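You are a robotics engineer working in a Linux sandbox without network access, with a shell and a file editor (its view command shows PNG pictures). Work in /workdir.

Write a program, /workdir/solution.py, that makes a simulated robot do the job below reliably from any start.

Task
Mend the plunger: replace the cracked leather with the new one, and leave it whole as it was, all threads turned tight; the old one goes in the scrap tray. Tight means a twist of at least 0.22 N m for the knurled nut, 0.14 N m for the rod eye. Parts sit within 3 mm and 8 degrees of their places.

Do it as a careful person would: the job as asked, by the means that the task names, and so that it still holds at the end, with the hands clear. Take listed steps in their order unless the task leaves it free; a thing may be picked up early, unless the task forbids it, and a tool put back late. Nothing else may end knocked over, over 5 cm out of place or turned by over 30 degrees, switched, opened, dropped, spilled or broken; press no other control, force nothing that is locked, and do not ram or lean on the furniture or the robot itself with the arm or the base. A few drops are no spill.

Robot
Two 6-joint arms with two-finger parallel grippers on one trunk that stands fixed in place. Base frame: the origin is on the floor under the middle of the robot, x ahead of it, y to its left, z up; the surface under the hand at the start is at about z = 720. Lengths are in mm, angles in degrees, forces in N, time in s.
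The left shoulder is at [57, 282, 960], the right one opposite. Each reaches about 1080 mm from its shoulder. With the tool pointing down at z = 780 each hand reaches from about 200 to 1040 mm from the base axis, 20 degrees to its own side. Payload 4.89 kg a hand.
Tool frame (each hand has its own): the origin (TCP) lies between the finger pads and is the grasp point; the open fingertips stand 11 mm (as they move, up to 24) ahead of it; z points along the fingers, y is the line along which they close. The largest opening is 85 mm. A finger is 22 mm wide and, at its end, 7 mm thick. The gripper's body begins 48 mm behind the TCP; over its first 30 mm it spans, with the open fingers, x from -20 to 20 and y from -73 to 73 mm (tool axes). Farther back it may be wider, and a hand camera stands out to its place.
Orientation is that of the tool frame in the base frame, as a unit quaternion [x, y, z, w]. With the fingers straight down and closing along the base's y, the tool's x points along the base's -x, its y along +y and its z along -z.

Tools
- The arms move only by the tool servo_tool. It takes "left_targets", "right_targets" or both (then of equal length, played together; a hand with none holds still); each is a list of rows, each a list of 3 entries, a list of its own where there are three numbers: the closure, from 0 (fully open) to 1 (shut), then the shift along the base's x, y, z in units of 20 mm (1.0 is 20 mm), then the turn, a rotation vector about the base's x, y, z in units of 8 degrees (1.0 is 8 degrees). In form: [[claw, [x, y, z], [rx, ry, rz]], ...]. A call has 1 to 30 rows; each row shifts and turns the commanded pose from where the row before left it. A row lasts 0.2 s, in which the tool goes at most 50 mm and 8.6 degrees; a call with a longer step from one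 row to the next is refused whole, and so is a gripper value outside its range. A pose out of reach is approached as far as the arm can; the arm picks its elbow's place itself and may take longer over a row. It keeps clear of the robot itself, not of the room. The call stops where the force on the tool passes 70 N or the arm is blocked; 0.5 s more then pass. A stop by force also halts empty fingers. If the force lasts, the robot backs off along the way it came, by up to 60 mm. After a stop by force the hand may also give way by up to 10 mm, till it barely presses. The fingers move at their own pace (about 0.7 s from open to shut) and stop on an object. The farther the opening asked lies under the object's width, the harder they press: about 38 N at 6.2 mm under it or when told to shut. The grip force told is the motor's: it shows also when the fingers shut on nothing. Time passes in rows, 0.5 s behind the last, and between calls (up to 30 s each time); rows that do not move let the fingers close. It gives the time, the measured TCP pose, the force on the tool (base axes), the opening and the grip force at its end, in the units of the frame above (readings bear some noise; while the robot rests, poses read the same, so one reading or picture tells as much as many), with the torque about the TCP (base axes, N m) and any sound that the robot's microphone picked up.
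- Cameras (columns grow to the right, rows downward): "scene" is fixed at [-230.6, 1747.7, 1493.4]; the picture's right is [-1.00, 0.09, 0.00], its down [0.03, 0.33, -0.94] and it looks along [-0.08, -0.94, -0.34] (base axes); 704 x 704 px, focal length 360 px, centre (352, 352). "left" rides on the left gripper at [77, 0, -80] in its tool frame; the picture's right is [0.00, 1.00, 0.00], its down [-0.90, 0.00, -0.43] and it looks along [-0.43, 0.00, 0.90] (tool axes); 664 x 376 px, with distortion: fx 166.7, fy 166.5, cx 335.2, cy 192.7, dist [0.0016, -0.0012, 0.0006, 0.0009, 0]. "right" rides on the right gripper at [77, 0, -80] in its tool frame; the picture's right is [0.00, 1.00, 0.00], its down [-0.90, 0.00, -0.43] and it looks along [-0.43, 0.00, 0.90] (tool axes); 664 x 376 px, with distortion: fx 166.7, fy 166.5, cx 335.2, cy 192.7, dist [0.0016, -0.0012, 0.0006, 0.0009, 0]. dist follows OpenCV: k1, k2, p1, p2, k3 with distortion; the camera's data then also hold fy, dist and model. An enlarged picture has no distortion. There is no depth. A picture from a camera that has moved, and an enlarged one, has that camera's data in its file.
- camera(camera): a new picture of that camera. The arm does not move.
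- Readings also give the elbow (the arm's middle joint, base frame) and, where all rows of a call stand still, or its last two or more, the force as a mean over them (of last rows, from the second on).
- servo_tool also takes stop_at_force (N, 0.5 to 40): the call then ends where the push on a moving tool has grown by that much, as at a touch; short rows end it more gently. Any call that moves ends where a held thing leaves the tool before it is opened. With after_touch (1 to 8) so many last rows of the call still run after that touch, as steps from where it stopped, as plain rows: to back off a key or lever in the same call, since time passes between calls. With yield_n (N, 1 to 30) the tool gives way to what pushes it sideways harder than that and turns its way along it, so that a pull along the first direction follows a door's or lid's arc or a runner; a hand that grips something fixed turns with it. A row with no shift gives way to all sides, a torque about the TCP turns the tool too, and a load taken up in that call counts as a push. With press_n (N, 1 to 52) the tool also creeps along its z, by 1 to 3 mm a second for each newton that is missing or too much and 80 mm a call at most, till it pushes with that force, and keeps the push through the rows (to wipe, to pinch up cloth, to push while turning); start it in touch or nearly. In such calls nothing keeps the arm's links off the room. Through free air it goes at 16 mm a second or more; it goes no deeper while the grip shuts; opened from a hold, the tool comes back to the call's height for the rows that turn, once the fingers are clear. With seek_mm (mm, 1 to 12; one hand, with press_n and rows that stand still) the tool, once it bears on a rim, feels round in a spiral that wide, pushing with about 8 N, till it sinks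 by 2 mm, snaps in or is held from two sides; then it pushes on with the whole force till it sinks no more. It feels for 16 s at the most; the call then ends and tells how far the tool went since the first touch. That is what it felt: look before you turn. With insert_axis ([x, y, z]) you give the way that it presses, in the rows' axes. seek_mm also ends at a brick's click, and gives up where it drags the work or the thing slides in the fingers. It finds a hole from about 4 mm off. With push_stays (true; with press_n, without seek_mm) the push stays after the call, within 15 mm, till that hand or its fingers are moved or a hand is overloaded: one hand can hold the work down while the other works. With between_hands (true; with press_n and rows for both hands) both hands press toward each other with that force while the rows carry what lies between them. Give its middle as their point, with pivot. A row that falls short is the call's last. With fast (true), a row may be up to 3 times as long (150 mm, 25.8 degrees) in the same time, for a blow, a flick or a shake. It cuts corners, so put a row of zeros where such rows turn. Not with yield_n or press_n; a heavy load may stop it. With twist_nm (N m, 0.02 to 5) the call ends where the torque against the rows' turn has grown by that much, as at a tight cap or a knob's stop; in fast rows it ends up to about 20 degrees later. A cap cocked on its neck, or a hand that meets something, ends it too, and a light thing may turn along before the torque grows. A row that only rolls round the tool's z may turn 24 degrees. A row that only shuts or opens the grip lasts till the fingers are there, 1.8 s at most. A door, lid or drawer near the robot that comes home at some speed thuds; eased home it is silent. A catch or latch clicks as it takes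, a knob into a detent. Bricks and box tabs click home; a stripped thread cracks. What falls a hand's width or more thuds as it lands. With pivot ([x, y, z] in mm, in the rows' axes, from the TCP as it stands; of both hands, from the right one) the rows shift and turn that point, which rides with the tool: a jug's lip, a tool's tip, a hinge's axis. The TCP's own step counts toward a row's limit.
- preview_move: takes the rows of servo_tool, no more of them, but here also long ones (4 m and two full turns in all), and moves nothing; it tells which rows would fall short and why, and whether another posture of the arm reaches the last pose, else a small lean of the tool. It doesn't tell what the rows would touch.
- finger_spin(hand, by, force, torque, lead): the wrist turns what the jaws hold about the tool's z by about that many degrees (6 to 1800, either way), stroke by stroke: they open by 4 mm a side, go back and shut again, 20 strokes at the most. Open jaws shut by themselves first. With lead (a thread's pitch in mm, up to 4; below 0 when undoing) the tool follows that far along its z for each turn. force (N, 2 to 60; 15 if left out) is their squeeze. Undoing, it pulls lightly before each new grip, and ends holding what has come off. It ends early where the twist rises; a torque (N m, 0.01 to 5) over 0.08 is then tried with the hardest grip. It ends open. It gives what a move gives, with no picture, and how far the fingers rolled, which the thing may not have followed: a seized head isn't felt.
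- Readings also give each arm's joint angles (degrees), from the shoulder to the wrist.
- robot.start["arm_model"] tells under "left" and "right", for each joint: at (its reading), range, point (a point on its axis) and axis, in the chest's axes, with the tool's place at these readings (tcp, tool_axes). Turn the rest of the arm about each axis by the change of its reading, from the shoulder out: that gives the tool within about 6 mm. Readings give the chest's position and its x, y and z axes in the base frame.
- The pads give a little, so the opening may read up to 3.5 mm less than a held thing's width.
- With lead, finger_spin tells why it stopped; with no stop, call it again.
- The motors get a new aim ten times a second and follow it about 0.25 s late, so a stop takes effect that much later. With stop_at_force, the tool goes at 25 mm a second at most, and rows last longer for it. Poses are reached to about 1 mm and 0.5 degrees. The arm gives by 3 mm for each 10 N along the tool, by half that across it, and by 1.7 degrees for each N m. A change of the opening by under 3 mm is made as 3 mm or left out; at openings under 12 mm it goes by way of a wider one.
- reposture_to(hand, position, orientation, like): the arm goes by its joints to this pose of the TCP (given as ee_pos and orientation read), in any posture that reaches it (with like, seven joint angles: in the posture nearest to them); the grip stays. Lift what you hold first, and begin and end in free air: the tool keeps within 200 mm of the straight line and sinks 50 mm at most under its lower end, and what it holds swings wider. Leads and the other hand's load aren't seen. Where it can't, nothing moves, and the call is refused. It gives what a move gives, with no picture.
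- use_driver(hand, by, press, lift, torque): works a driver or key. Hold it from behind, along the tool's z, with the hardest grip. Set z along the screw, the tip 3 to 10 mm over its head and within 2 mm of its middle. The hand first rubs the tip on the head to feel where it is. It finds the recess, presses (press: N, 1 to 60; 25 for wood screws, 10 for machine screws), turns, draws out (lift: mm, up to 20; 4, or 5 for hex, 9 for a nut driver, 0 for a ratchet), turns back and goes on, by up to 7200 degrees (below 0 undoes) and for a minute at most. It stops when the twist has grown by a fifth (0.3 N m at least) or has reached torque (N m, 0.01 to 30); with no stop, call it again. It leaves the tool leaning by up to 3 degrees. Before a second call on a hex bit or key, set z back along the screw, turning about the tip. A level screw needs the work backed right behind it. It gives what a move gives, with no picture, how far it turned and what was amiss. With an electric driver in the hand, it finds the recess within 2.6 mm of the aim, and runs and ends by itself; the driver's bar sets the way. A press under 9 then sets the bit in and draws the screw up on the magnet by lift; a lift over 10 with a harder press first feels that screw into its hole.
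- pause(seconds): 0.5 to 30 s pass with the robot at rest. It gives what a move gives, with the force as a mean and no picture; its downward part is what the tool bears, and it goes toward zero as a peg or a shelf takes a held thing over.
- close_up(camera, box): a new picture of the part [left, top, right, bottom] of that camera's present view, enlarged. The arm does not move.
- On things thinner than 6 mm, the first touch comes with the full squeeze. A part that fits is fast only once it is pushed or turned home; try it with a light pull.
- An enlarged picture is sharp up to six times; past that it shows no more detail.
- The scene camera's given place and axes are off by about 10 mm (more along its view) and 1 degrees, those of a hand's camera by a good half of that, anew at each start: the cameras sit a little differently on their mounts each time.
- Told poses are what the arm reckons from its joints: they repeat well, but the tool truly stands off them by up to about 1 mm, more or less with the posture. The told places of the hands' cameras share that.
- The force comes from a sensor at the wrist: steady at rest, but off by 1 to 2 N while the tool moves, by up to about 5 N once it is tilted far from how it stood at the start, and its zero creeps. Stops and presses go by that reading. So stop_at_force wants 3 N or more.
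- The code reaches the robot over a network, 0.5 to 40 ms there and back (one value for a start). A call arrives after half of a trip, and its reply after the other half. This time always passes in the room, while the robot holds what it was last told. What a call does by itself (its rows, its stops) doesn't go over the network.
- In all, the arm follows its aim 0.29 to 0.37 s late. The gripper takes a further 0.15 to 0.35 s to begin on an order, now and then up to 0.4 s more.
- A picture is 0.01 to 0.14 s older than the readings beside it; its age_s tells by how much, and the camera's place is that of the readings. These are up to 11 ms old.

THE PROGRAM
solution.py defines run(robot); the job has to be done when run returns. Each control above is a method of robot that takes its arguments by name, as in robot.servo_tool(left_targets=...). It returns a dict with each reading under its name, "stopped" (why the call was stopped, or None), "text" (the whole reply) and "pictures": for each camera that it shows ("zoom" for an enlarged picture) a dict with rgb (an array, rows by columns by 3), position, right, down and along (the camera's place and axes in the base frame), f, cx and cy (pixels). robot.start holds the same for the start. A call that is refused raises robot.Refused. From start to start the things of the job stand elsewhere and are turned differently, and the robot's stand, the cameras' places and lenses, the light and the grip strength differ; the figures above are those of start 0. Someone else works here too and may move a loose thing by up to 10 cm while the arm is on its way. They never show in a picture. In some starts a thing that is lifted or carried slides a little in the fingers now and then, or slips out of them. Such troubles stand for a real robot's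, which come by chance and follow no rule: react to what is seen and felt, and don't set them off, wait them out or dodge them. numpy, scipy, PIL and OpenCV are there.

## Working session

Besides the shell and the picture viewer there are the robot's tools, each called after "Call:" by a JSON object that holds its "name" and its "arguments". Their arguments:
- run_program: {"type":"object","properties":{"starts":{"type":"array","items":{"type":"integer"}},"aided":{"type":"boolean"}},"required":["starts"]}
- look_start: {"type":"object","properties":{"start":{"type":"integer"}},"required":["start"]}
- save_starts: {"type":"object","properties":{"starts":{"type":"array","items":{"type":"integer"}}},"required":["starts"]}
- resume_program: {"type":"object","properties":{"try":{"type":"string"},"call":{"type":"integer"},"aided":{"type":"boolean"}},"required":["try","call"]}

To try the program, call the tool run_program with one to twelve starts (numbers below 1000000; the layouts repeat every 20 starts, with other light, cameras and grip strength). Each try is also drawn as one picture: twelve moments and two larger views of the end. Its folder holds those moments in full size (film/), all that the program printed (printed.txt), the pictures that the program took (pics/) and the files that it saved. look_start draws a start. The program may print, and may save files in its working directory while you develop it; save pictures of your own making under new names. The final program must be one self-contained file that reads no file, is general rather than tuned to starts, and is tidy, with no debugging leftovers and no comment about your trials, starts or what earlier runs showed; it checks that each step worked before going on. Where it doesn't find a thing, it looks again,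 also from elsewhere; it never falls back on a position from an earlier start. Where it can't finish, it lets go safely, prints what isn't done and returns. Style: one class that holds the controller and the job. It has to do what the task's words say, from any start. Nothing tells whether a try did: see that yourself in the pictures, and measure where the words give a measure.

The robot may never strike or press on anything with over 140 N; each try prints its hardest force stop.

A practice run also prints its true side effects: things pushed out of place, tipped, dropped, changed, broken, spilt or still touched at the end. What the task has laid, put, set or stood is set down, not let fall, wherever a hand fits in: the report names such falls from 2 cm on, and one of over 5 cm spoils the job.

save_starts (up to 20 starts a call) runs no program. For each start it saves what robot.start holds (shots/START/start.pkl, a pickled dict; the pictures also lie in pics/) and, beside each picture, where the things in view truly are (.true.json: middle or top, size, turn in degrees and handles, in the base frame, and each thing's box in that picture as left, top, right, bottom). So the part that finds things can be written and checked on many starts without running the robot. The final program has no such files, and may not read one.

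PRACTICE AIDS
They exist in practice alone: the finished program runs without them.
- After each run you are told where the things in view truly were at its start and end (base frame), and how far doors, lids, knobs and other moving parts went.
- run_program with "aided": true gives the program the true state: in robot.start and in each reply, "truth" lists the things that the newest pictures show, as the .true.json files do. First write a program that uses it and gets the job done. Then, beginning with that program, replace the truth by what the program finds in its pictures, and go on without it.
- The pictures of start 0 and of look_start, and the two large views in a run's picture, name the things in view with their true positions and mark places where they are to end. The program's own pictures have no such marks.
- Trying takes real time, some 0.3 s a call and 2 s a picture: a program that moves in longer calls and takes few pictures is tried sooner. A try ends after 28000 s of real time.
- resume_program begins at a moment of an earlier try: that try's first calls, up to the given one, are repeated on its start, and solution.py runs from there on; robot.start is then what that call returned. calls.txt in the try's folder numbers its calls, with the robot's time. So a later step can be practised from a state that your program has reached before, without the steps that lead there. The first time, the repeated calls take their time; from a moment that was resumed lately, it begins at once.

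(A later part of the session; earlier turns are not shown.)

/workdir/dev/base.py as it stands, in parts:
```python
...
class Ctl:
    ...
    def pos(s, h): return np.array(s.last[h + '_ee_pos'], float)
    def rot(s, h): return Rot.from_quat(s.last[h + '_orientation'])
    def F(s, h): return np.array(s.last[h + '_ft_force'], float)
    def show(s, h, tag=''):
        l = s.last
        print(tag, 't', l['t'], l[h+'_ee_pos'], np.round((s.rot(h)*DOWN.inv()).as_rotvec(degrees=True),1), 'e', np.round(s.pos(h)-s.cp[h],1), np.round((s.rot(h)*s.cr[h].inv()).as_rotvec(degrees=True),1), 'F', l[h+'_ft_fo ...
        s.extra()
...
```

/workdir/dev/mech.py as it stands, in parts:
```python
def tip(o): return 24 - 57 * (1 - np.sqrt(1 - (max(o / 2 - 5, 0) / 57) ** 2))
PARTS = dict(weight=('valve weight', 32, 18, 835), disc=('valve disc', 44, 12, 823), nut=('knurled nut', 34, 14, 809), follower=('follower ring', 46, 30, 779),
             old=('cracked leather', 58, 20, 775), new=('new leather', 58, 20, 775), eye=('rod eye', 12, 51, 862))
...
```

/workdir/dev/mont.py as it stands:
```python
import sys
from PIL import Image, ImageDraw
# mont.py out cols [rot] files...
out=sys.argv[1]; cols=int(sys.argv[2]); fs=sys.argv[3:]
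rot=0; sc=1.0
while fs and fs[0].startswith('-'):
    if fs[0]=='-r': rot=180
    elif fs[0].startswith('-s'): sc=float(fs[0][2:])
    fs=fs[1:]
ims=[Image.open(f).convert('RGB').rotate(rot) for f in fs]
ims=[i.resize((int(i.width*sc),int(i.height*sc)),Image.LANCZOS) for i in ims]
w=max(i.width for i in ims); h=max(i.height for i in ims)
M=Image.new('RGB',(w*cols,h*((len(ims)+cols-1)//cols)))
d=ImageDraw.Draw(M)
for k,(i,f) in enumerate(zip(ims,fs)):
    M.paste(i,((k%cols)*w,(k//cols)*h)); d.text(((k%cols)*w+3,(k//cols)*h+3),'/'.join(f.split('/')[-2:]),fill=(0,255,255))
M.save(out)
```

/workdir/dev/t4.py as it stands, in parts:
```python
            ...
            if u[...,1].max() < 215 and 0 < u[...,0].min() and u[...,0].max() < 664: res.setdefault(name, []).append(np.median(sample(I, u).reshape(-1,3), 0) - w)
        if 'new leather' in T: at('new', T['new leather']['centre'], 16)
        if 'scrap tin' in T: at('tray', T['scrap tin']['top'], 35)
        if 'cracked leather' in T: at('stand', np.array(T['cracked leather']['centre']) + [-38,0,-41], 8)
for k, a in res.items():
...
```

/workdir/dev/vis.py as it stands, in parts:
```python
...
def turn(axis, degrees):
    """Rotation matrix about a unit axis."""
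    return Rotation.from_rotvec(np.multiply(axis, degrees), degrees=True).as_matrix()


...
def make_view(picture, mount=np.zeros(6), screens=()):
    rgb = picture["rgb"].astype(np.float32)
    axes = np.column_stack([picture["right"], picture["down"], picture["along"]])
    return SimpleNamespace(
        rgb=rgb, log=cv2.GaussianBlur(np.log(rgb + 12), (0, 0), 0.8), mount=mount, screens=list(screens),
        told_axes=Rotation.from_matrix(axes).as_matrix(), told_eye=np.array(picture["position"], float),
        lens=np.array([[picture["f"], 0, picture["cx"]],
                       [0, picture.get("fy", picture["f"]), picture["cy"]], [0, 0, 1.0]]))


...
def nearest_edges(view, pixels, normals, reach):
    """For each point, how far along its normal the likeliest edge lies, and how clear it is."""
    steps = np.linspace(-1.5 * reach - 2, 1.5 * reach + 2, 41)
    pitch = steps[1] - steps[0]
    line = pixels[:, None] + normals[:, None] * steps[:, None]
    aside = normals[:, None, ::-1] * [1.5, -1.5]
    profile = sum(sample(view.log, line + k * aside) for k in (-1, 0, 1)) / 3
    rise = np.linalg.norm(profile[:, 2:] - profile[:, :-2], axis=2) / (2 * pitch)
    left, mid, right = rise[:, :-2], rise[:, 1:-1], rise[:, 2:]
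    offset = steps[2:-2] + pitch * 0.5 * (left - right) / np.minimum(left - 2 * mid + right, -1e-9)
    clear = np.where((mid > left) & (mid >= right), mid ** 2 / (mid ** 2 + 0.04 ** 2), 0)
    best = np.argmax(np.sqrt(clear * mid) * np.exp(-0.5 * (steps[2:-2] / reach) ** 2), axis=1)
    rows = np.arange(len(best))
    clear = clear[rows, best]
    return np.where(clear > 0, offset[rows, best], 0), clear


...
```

View /workdir/pics/m.png

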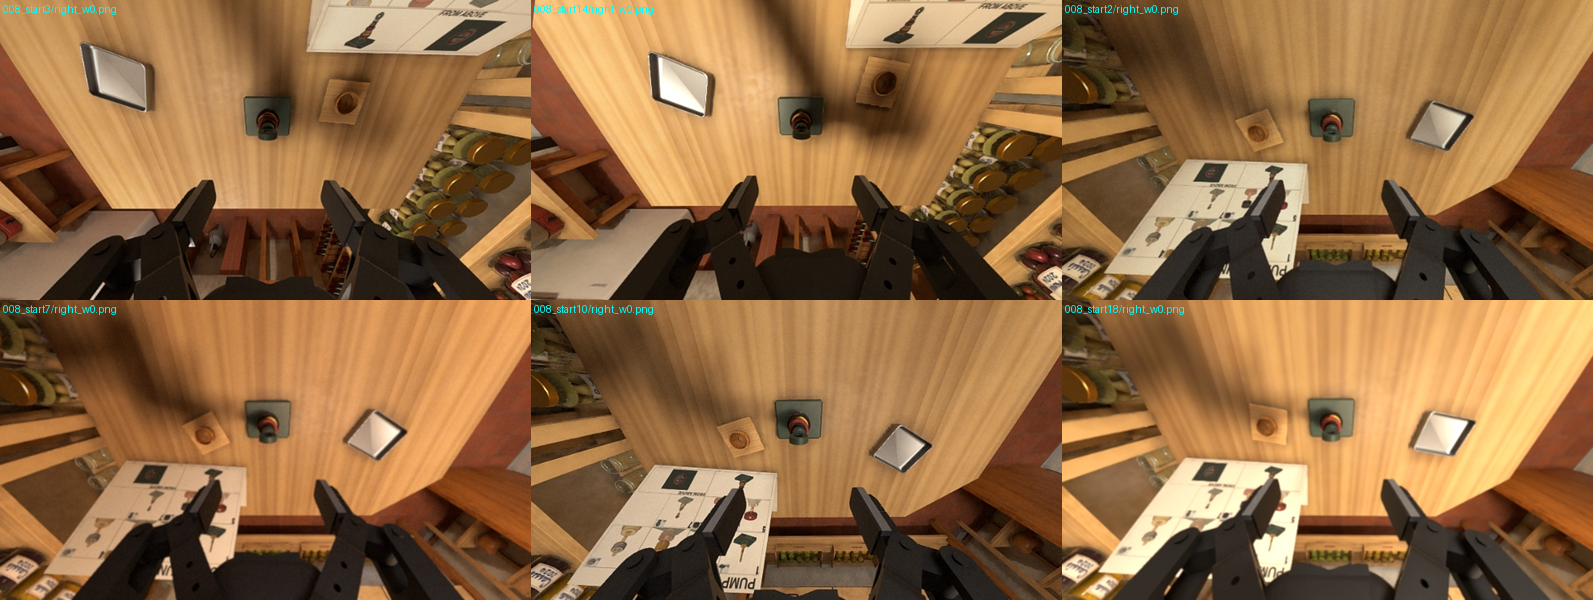

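```bash
cd /workdir && python3 dev/mont.py pics/m.png 2 shots/18/pics/000_left.png shots/14/pics/000_left.png shots/14/pics/000_right.png shots/3/pics/000_left.png
```

```text
(no output)
```

View /workdir/pics/m.png

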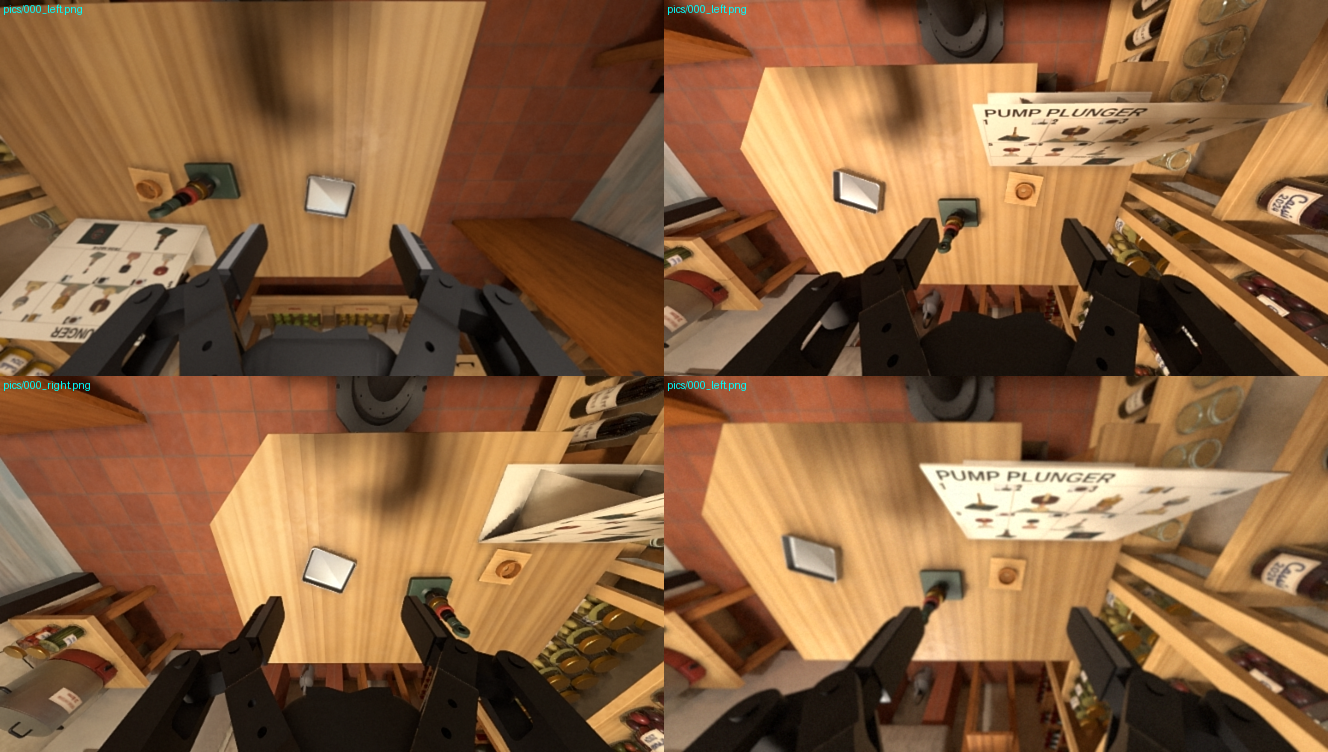

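```bash
cd /workdir && cat > dev/p1_geometry.py <<'E'
"""Mend the pump plunger: take it apart, change its leather and screw it together again.

Things are found by their colour and placed by fitting their outlines to enlarged pictures.
A hand's pose is [x, y, z, bearing, tilt]: the fingers always close along a level line, and a
tilt above zero puts the camera on top. Lengths are in mm, angles in degrees.
A step that goes wrong raises InterruptedError and is begun again with a fresh look;
RuntimeError ends the job.
"""
from types import SimpleNamespace

import cv2
import numpy as np
from scipy.spatial import cKDTree
from scipy.spatial.transform import Rotation

AHEAD, LEFT, UP = np.eye(3)


def turn(axis, degrees):
    """Rotation matrix about a unit axis."""
    return Rotation.from_rotvec(np.multiply(axis, degrees), degrees=True).as_matrix()


def unit(v):
    return v / (np.linalg.norm(v, axis=-1, keepdims=True) + 1e-9)


def apart(a, b):
    """Distance as seen from above."""
    return np.linalg.norm(a[..., :2] - b[..., :2], axis=-1)


def heading(v):
    return np.degrees(np.arctan2(v[1], v[0]))


def slant(axes):
    """How far the z of these axes leans from the vertical."""
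    return np.degrees(np.arccos(np.clip(axes[2, 2], -1, 1)))


def off_multiple(value, period):
    """By how much a value lies over the nearest multiple of period."""
    return (value + period / 2) % period - period / 2


def grid(*ranges):
    return np.stack(np.meshgrid(*ranges, indexing="ij"), -1).astype(float)


# ---------------------------------------------------------------- shapes

def lathe(outline, axes=np.eye(3), origin=(0, 0, 0)):
    """A turned piece, from its outline of (radius, height), listed anticlockwise from the foot."""
    outline = np.array(outline, float)
    low = outline[:, 1].min() - 1
    cells = np.round((outline - [0, low]) * 4).astype(np.int32)
    section = cv2.fillPoly(np.zeros(cells.max(0)[::-1] + 5, np.uint8), [cells], 1)
    section = cv2.erode(section, np.ones((3, 3), np.uint8)) > 0

    def ring(r, z, density):
        a = np.linspace(0, 2 * np.pi, int(density * (10 + r)), endpoint=False) + z
        return np.c_[r * np.cos(a), r * np.sin(a), np.full_like(a, z)]

    rims = np.vstack([ring(r, z, 1.6) for r, z in outline if r > 1])
    skin = np.vstack([ring(*point, 1.0) for p, q in zip(outline, outline[1:])
                      for point in np.linspace(p, q, int(np.linalg.norm(q - p) / 4) + 1, endpoint=False)])
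    flanks = np.array([[*point, (q[0] - p[0]) / (q[1] - p[1])]
                       for p, q in zip(outline, outline[1:]) if q[1] - p[1] > 3
                       for point in np.linspace(p, q, int((q[1] - p[1]) / 2) + 2)[1:-1]])

    def edges(eye):
        eye = (eye - origin) @ axes
        r, z, slope = flanks.T
        reach = (r + slope * (eye[2] - z)) / max(np.hypot(*eye[:2]), 1e-6)
        r, z, slope, reach = (np.tile(v[np.abs(reach) < 1], 2) for v in (r, z, slope, reach))
        a = np.arctan2(eye[1], eye[0]) + np.arccos(reach) * np.repeat([1, -1], len(r) // 2)
        sides = np.c_[r * np.cos(a), r * np.sin(a), z]
        along = np.c_[slope * np.cos(a), slope * np.sin(a), np.ones_like(a)]
        return np.vstack([rims, sides]) @ axes.T + origin, unit(np.vstack([np.cross(UP, rims), along])) @ axes.T

    def contains(p):
        p = (p - origin) @ axes
        column = np.minimum(np.hypot(p[..., 0], p[..., 1]) * 4 + 0.5, section.shape[1] - 1)
        row = np.clip((p[..., 2] - low) * 4 + 0.5, 0, section.shape[0] - 1)
        return section[row.astype(int), column.astype(int)]

    return SimpleNamespace(edges=edges, contains=contains, skin=skin @ axes.T + origin)


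def tube(outer, inner, low, high, **frame):
    """A ring with bevelled outer edges."""
    return lathe([(inner, low), (outer - 1, low), (outer, low + 1),
                  (outer, high - 1), (outer - 1, high), (inner, high)], **frame)


def block(length, width, outline):
    """An oblong piece on z = 0, from its outline of (inset, height), listed from the foot inward."""
    half = np.array([length / 2, width / 2])
    outline = np.array(outline, float)
    points, tangents = [], []
    for inset, z in outline:
        for k, side in ((0, -1), (0, 1), (1, -1), (1, 1)):
            run = np.arange(10 - half[k], half[k] - 9, 4.0)
            line = np.full((len(run), 3), z)
            line[:, k], line[:, 1 - k] = run, side * (half[1 - k] - inset)
            points.append(line)
            tangents.append(np.tile(np.eye(3)[k], (len(run), 1)))
    points, tangents = np.vstack(points), np.vstack(tangents)
    face = grid(*(np.linspace(-h, h, 22) for h in half - outline[-1, 0]), outline[-1:, 1]).reshape(-1, 3)

    def contains(p):
        inset = (half - np.abs(p[..., :2])).min(-1)
        top = np.minimum(*(np.interp(inset + step, *outline.T) for step in (-0.3, 0.3)))
        return (inset > 0.3) & (p[..., 2] < top - 0.3)

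    return SimpleNamespace(edges=lambda eye: (points, tangents), contains=contains, skin=np.vstack([points, face]))


def kind(pieces, colour, spread, width, seat=0.0, grip=2.0, period=0, pitch=0.0, twist=0.0, sided=False):
    """What is known of a thing, with its foot at the origin.

    colour, spread: its tone less that of the bench. width: between the fingers.
    seat: its foot's height on the stand. grip: the fingertips' height over its foot.
    period: the turn after which it looks the same (0 if round). pitch, twist: of its thread.
    sided: whether its top and foot must not be changed over.
    """
    skin = np.vstack([piece.skin for piece in pieces])
    height = skin[:, 2].max()
    return SimpleNamespace(
        pieces=pieces, skin=skin, colour=np.array(colour), spread=np.array(spread), width=width, height=height,
        size=np.linalg.norm(skin - UP * height / 2, axis=1).max(), seat=seat, grip=grip, period=period,
        pitch=pitch, twist=twist, sided=sided)


EYE, WEIGHT, DISC, NUT, FOLLOWER = "rod eye", "valve weight", "valve disc", "knurled nut", "follower ring"
OLD, NEW, STAND, TRAY = "cracked leather", "new leather", "plunger stand", "scrap tray"
CUP = [lathe([(7.5, 0), (26, 0), (28.4, 4), (29, 20), (26, 20), (25, 6), (23.5, 4), (7.5, 4)])]
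GREEN = dict(colour=(-0.45, -0.31, -0.24), spread=(0.5, 0.13, 0.15))
KINDS = {
    EYE: kind([tube(13, 5.5, 0, 20), tube(17, 7.5, -6, 6, axes=turn(LEFT, 90), origin=34 * UP)], **GREEN,
              width=12, seat=142, grip=23, period=180, pitch=1.5, twist=0.14, sided=True),
    WEIGHT: kind([tube(16, 6.6, 0, 18)], (-1.8, -0.06, -0.32), (0.45, 0.2, 0.2), width=32, seat=115),
    DISC: kind([tube(22, 6.6, 0, 12)], (-1.0, 0.58, -0.19), (0.5, 0.22, 0.18), width=44, seat=103),
    NUT: kind([tube(17.5, 7.7, 0, 14)], (-0.75, 0.0, -0.12), (0.55, 0.12, 0.2), width=34, seat=89,
              pitch=2.0, twist=0.22),
    FOLLOWER: kind([tube(23, 7.5, 0, 30)], (-0.45, 0.03, 0.37), (0.55, 0.12, 0.2), width=46, seat=59, grip=17.5),
    OLD: kind(CUP, (-1.5, -0.08, -0.25), (0.55, 0.18, 0.18), width=58, seat=55),
    NEW: kind(CUP, (-0.45, 0.17, 0.23), (0.4, 0.09, 0.14), width=58, seat=55, sided=True),
    STAND: kind([block(110, 130, [(0, 0), (0.01, 21), (3, 24)]), lathe([(0, 24), (17, 24), (15, 46), (0, 46)]),
                 lathe([(0, 49), (21.5, 49), (21.5, 55), (6, 55), (6, 102), (5, 103), (5, 151.5), (2.8, 154), (0, 154)])],
                **GREEN, width=110, period=180),
    TRAY: kind([block(140, 120, [(0, 0), (0.01, 25), (3, 25), (3.01, 4)])], (0.25, -0.22, -0.33), (0.5, 0.12, 0.15),
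               width=120, period=180),
}


def body(name, place, axes=np.eye(3)):
    return SimpleNamespace(name=name, kind=KINDS[name], place=np.array(place, float), axes=np.array(axes))


def surface(thing):
    return thing.kind.skin @ thing.axes.T + thing.place


def middle(thing):
    return thing.place + thing.axes[:, 2] * thing.kind.height / 2


def lowest(thing):
    return surface(thing)[:, 2].min()


def laid(name, axes, spot):
    """A body that rests with its middle over a spot."""
    thing = body(name, spot, axes)
    thing.place += spot - [*middle(thing)[:2], lowest(thing)]
    return thing


def move_rigidly(group, shift, rotation):
    """Shift some bodies as one, and turn them about the foot of the first."""
    pivot = group[0].place
    for thing in group:
        thing.place, thing.axes = pivot + shift + rotation @ (thing.place - pivot), rotation @ thing.axes


# ---------------------------------------------------------------- arms

def frames(poses):
    """The tool's axes at these poses."""
    return Rotation.from_euler("ZY", poses[..., 3:5], degrees=True).as_matrix() * [-1, 1, -1]


def fingertip(opening):
    """How far the fingertips stand ahead of the TCP."""
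    return np.sqrt(57 ** 2 - max(opening / 2 - 5, 0) ** 2) - 33


def hand_boxes(narrow, wide):
    """Boxes round one half of a hand that opens from narrow to wide: two corners, and the room wanted."""
    tip = fingertip(narrow)
    return [((-11, narrow / 2, tip - 38), (11, wide / 2 + 8, tip), 7),
            ((-14, narrow / 2, -48), (14, wide / 2 + 30, tip - 32), 12),
            ((-20, 0, -78), (20, 73, -48), 12),
            ((-40, 0, -150), (40, 42, -78), 18),
            ((40, 0, -115), (95, 25, -70), 18)]


def box_gaps(points, low, high):
    """For each set of points, the least distance to a box; below zero inside it."""
    out = np.maximum(np.float32(low) - points, points - np.float32(high))
    return (np.linalg.norm(np.maximum(out, 0), axis=-1) + np.minimum(out.max(-1), 0)).min(-1)


def box_corners(low, high):
    return grid(*zip(low, high)).reshape(-1, 3)


def make_arm(side, start):
    """An arm's chain of joints in the base frame, and its camera's place on the tool."""
    model, picture = start["arm_model"][side], start["pictures"][side]
    chest, chest_axes = np.array(start["chest position"]), np.array(start["chest axes"])
    used = [k for k, (low, high) in enumerate(model["range"]) if high > low]
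    tool = Rotation.from_quat(start[side + "_orientation"]).as_matrix()
    camera = make_view(picture, np.zeros(6))
    return SimpleNamespace(
        side=side, at=np.array(model["at"])[used], range=np.array(model["range"])[used],
        points=np.array(model["point"])[used] @ chest_axes + chest, axes=np.array(model["axis"])[used] @ chest_axes,
        tcp=np.array(model["tcp"]) @ chest_axes + chest, tool=tool, claw=0.0, mount=camera.mount, rod=None,
        lens=camera.lens, shape=camera.shape, camera_axes=tool.T @ camera.told_axes,
        camera_place=(camera.told_eye - start[side + "_ee_pos"]) @ tool, wood=None)


def bearing_of(arm, joints):
    """The bearing, with its whole turns, that the first and last joint give a hand that points down."""
    return heading(arm.tool[:, 1]) - 90 + (np.array(joints)[[0, -1]] - arm.at[[0, -1]]) @ arm.axes[[0, -1], 2]


def postures(arm, poses):
    """For each pose: degrees left to the nearest joint's end, and points from the elbow to the hand."""
    count, goal_axes = len(poses), frames(poses)
    change = np.zeros((count, 6))
    swing = heading((poses[:, :3] - arm.points[0]).T) - heading(arm.tcp - arm.points[0])
    change[:, 0] = swing * arm.axes[0, 2]
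    change[:, 5] = (poses[:, 3] - bearing_of(arm, arm.at) - swing) * arm.axes[5, 2]
    for _ in range(12):
        rotation, shift, axes, points = np.tile(np.eye(3), (count, 1, 1)), np.zeros((count, 3)), [], []
        for k in range(6):
            axes.append(rotation @ arm.axes[k])
            points.append(rotation @ arm.points[k] + shift)
            joint = turn(axes[k], change[:, k:k + 1])
            rotation, shift = joint @ rotation, np.einsum("nij,nj->ni", joint, shift - points[k]) + points[k]
        tcp, axes, points = rotation @ arm.tcp + shift, np.stack(axes, 1), np.stack(points, 1)
        twist = Rotation.from_matrix(goal_axes @ (rotation @ arm.tool).transpose(0, 2, 1)).as_rotvec()
        miss = np.c_[poses[:, :3] - tcp, 200 * twist]
        slopes = np.concatenate([np.cross(axes, tcp[:, None] - points), 200 * axes], axis=2)
        step = np.linalg.solve(slopes @ slopes.transpose(0, 2, 1) + 30 * np.eye(6), slopes @ miss[..., None])
        change += np.clip(np.degrees(step[..., 0]), -20, 20)
    spare = np.minimum(arm.at + change - arm.range[:, 0], arm.range[:, 1] - arm.at - change)
    spare[:, 2] -= 12
    spare = np.where(np.linalg.norm(miss, axis=1) < 1, spare.min(1), -1)
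    wrist = tcp + goal_axes[:, :, 2] * ((arm.points[4] - arm.tcp) @ arm.tool[:, 2])
    chain = [points[:, 2], points[:, 3], points[:, 4], wrist, points[:, 5]]
    links = [np.linspace(p, q, n, axis=1)[:, 1:] for p, q, n in zip(chain, chain[1:], (9, 4, 3, 3))]
    return spare, np.concatenate(links, axis=1)

E
cat > dev/p2_vision.py <<'E'

# ---------------------------------------------------------------- pictures

FIXED = np.zeros((6, 1))
SLIDING = np.diag([8.0, 8, 0, 0, 0, 0.2])
LOOSE = np.diag([8.0, 8, 4, 0.15, 0.15, 0.2])
MOUNT_PLAY = (6, 6, 6, 0.012, 0.012, 0.012)


def make_view(picture, mount):
    """A picture without distortion; mount is the camera's shift and turn from where it is told to be."""
    lens = np.array([[picture["f"], 0, picture["cx"]], [0, picture.get("fy", picture["f"]), picture["cy"]], [0, 0, 1.0]])
    rgb = picture["rgb"].astype(np.float32)
    if picture.get("dist") is not None:
        maps = cv2.initUndistortRectifyMap(lens, np.array(picture["dist"], float), None, lens, rgb.shape[1::-1], cv2.CV_32F)
        rgb = cv2.remap(rgb, *maps, cv2.INTER_LINEAR, borderMode=cv2.BORDER_REPLICATE)
    log = cv2.GaussianBlur(np.log(rgb + 12), (0, 0), 0.8)
    axes = np.column_stack([picture["right"], picture["down"], picture["along"]])
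    return SimpleNamespace(
        log=log, tone=np.dstack([log.mean(2), log[..., 0] - log[..., 1], log[..., 1] - log[..., 2]]),
        hidden=np.zeros(rgb.shape[:2], np.uint8), shape=rgb.shape[:2], lens=lens, mount=mount,
        told_axes=Rotation.from_matrix(axes).as_matrix(), told_eye=np.array(picture["position"], float))


def camera_pose(view):
    return (view.told_eye + view.told_axes @ view.mount[:3],
            view.told_axes @ Rotation.from_rotvec(view.mount[3:]).as_matrix())


def project(view, points):
    eye, axes = camera_pose(view)
    seen = (points - eye) @ axes @ view.lens.T
    return np.clip(np.where(seen[..., 2:] > 1, seen[..., :2] / np.maximum(seen[..., 2:], 1), -1e4), -1e4, 1e4)


def pixels_per_mm(view, place):
    eye, axes = camera_pose(view)
    return view.lens[0, 0] / max((place - eye) @ axes[:, 2], 20)


def sample(image, pixels):
    """The image's values at a table of pixels."""
    pixels = pixels.astype(np.float32)
    return cv2.remap(image, pixels[..., 0], pixels[..., 1], cv2.INTER_LINEAR, borderMode=cv2.BORDER_REPLICATE)


def hide(view, points):
    """Mark what lies behind the hull of these points."""
    cv2.fillConvexPoly(view.hidden, cv2.convexHull(project(view, points).astype(np.int32)), 1)


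def shown(view, pixels):
    """Which pixels lie in the picture and not behind the hand."""
    inner = np.clip(pixels, 3, np.array(view.shape[::-1]) - 5)
    return np.all(inner == pixels, axis=-1) & (view.hidden[inner[..., 1].astype(int), inner[..., 0].astype(int)] == 0)


def in_sight(view, points, things):
    free = shown(view, project(view, points))
    rays = unit(camera_pose(view)[0] - points)
    for thing in things:
        way = middle(thing) - points
        near = free & (np.linalg.norm(np.cross(way, rays), axis=1) < thing.kind.size)
        steps = points[near, None] + rays[near, None] * np.geomspace(0.8, 130, 36)[:, None]
        steps = (steps - thing.place) @ thing.axes
        free[near] = ~np.any([piece.contains(steps) for piece in thing.kind.pieces], axis=(0, 2))
    return free


def visible_edges(view, group, others):
    """Points on the rims and outlines of some bodies that the view shows, and the edges' directions."""
    eye, points, tangents = camera_pose(view)[0], [], []
    for thing in group:
        for piece in thing.kind.pieces:
            rim, along = piece.edges((eye - thing.place) @ thing.axes)
            points.append(rim @ thing.axes.T + thing.place)
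            tangents.append(along @ thing.axes.T)
    points, tangents = np.vstack(points), np.vstack(tangents)
    free = in_sight(view, points, [*group, *others])
    return points[free], tangents[free]


def best_shift(view, scale, pixels, normals, reach):
    """The shift in pixels, of up to reach mm, at which an outline lies best on the picture's edges."""
    shrink = min(1.0, 1.0 / scale)
    small = cv2.resize(view.log, None, fx=shrink, fy=shrink, interpolation=cv2.INTER_AREA)
    small = cv2.GaussianBlur(small, (0, 0), 0.7)
    gx, gy = (cv2.Sobel(small, cv2.CV_32F, *way, scale=1 / 8) for way in ((1, 0), (0, 1)))
    strength = (gx * gx + gy * gy).sum(2) + 0.07 ** 2
    field = np.dstack([(gx * gx - gy * gy).sum(2), 2 * (gx * gy).sum(2)]) / strength[..., None]
    span = np.arange(-np.ceil(reach * scale * shrink), np.ceil(reach * scale * shrink) + 1)
    shifts = grid(span, span).reshape(-1, 2)
    met = sample(field, (pixels + 0.5) * shrink - 0.5 + shifts[:, None])
    doubled = np.c_[normals[:, 0] ** 2 - normals[:, 1] ** 2, 2 * normals[:, 0] * normals[:, 1]]
    return shifts[np.argmax((met * doubled).sum((1, 2)))] / shrink


def nearest_edges(view, pixels, normals, reach):
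    """For each point, how far along its normal the likeliest edge lies, and how clear it is."""
    steps = np.linspace(-1.5 * reach - 2, 1.5 * reach + 2, 41)
    pitch = steps[1] - steps[0]
    line = pixels[:, None] + normals[:, None] * steps[:, None]
    aside = normals[:, None, ::-1] * [1.5, -1.5]
    profile = sum(sample(view.log, line + k * aside) for k in (-1, 0, 1)) / 3
    rise = np.linalg.norm(profile[:, 2:] - profile[:, :-2], axis=2) / (2 * pitch)
    left, mid, right = rise[:, :-2], rise[:, 1:-1], rise[:, 2:]
    offset = steps[2:-2] + pitch * 0.5 * (left - right) / np.minimum(left - 2 * mid + right, -1e-9)
    clear = np.where((mid > left) & (mid >= right), mid ** 2 / (mid ** 2 + 0.04 ** 2), 0)
    best = np.argmax(np.sqrt(clear * mid) * np.exp(-0.5 * (steps[2:-2] / reach) ** 2), axis=1)
    rows = np.arange(len(best))
    clear = clear[rows, best]
    return np.where(clear > 0, offset[rows, best], 0), clear


def fit(views, group, freedom, reach, others=(), mount_play=np.zeros(6)):
    """Move some bodies as one till their edges lie on those of the pictures; give the share that do.

    freedom: columns of (shift, turn) that they may make, each as long as is likely.
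    mount_play: the same for the camera on its mount, which is then corrected in place.
    """
    basis = np.zeros((12, freedom.shape[1] + 6))
    basis[:6, :-6], basis[6:, -6:] = freedom, np.diag(mount_play)
    moved, lead = np.zeros(basis.shape[1]), group[0]
    for step, radius in enumerate((2.0, 2.0, 1.5, 1.0, 0.7, 0.5, 0.4, 0.4)):
        if step in (0, 1, 4):
            outlines = [visible_edges(view, group, others) for view in views]
            outlines = [((points - lead.place) @ lead.axes, along @ lead.axes) for points, along in outlines]
        rows, misses, weights, hits = [], [], [], []
        for view, (points, along) in zip(views, outlines):
            if len(points) < 30:
                continue
            points, scale = points @ lead.axes.T + lead.place, pixels_per_mm(view, middle(lead))
            pixels = project(view, points)
            normals = unit(project(view, points + 0.1 * along @ lead.axes.T) - pixels)[:, ::-1] * [1, -1]
            shift = best_shift(view, scale, pixels, normals, reach) if step == 0 else np.zeros(2)
            offset, clear = nearest_edges(view, pixels + shift, normals, max(radius * scale, 1.2))
            eye, axes = camera_pose(view)
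            seen = (points - eye) @ axes
            slope = np.c_[normals, -(normals * seen[:, :2]).sum(1) / seen[:, 2]] * view.lens[0, 0] / seen[:, 2:]
            pull = slope @ axes.T
            rows.append(np.c_[pull, np.cross(points - lead.place, pull), -slope, np.cross(slope, seen)] / scale)
            misses.append((offset + normals @ shift) / scale)
            weights.append(clear)
            hits.append(clear * np.exp(-0.5 * (offset / max(0.4 * scale, 1.0)) ** 2))
        if not rows:
            return 0.0
        rows, misses, clear = np.vstack(rows) @ basis, np.concatenate(misses), np.concatenate(weights)
        weights = clear
        for _ in range(5):
            change = np.linalg.solve(rows.T @ (rows * weights[:, None]) + np.eye(len(moved)),
                                     rows.T @ (misses * weights) - moved)
            weights = clear / (1 + ((misses - rows @ change) / (0.5 * radius)) ** 2)
        moved += change
        change = basis @ change
        move_rigidly(group, change[:3], Rotation.from_rotvec(change[3:6]).as_matrix())
        views[0].mount += change[6:]
    return float(np.concatenate(hits).mean())


def likeness(tones, name):
    """How well these tones, less the bench's, suit a thing: from 0 to 1."""
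    return np.exp(-0.5 * (((tones - KINDS[name].colour) / KINDS[name].spread) ** 2).sum(-1))


def colour_match(view, thing, others, wood):
    """How well the picture's colour suits a thing where it should show."""
    points = surface(thing)
    points = points[in_sight(view, points, [thing, *others])]
    if len(points) < 20:
        return 0.0
    pixels = project(view, points)
    pixels += 0.1 * (pixels.mean(0) - pixels)
    return float(likeness(np.median(sample(view.tone, pixels[None])[0], axis=0) - wood, thing.name))


def wood_tone(view, bench):
    """The tone of the bench top in a picture from above."""
    pixels = project(view, bench)
    tones = sample(view.tone, pixels)[shown(view, pixels)]
    warm = (np.abs(tones[:, 1] - 0.33) < 0.2) & (np.abs(tones[:, 2] - 0.5) < 0.28)
    return np.median(tones[warm] if warm.sum() > 50 else tones, axis=0)


def bare_wood(view, wood):
    """1 where a picture shows a patch of wood, else 0."""
    tone = view.tone - wood
    like = (tone[..., 0] > -1.1) & (np.abs(tone[..., 1] - 0.02) < 0.12) & (np.abs(tone[..., 2] - 0.02) < 0.17)
    return cv2.morphologyEx(like.astype(np.uint8), cv2.MORPH_OPEN, np.ones((7, 7), np.uint8))


def coloured_spots(view, name, wood, plane, allowed, count):
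    """The likeliest places of a thing in a level grid of points, by a patch of its colour and size."""
    pitch = plane[1, 0, 0] - plane[0, 0, 0]
    pixels = project(view, plane)
    like = likeness(sample(view.tone, pixels) - wood, name).astype(np.float32) * shown(view, pixels)
    radius = min(KINDS[name].size, 60) / pitch
    score = (cv2.GaussianBlur(like, (0, 0), 0.6 * radius) - cv2.GaussianBlur(like, (0, 0), 1.8 * radius)) * allowed
    spots = []
    while len(spots) < count and score.max() > 0.03:
        spots.append(plane.reshape(-1, 3)[score.argmax()])
        score[apart(plane, spots[-1]) < 2 * radius * pitch] = 0
    return spots

E
```

```text
(no output)
```

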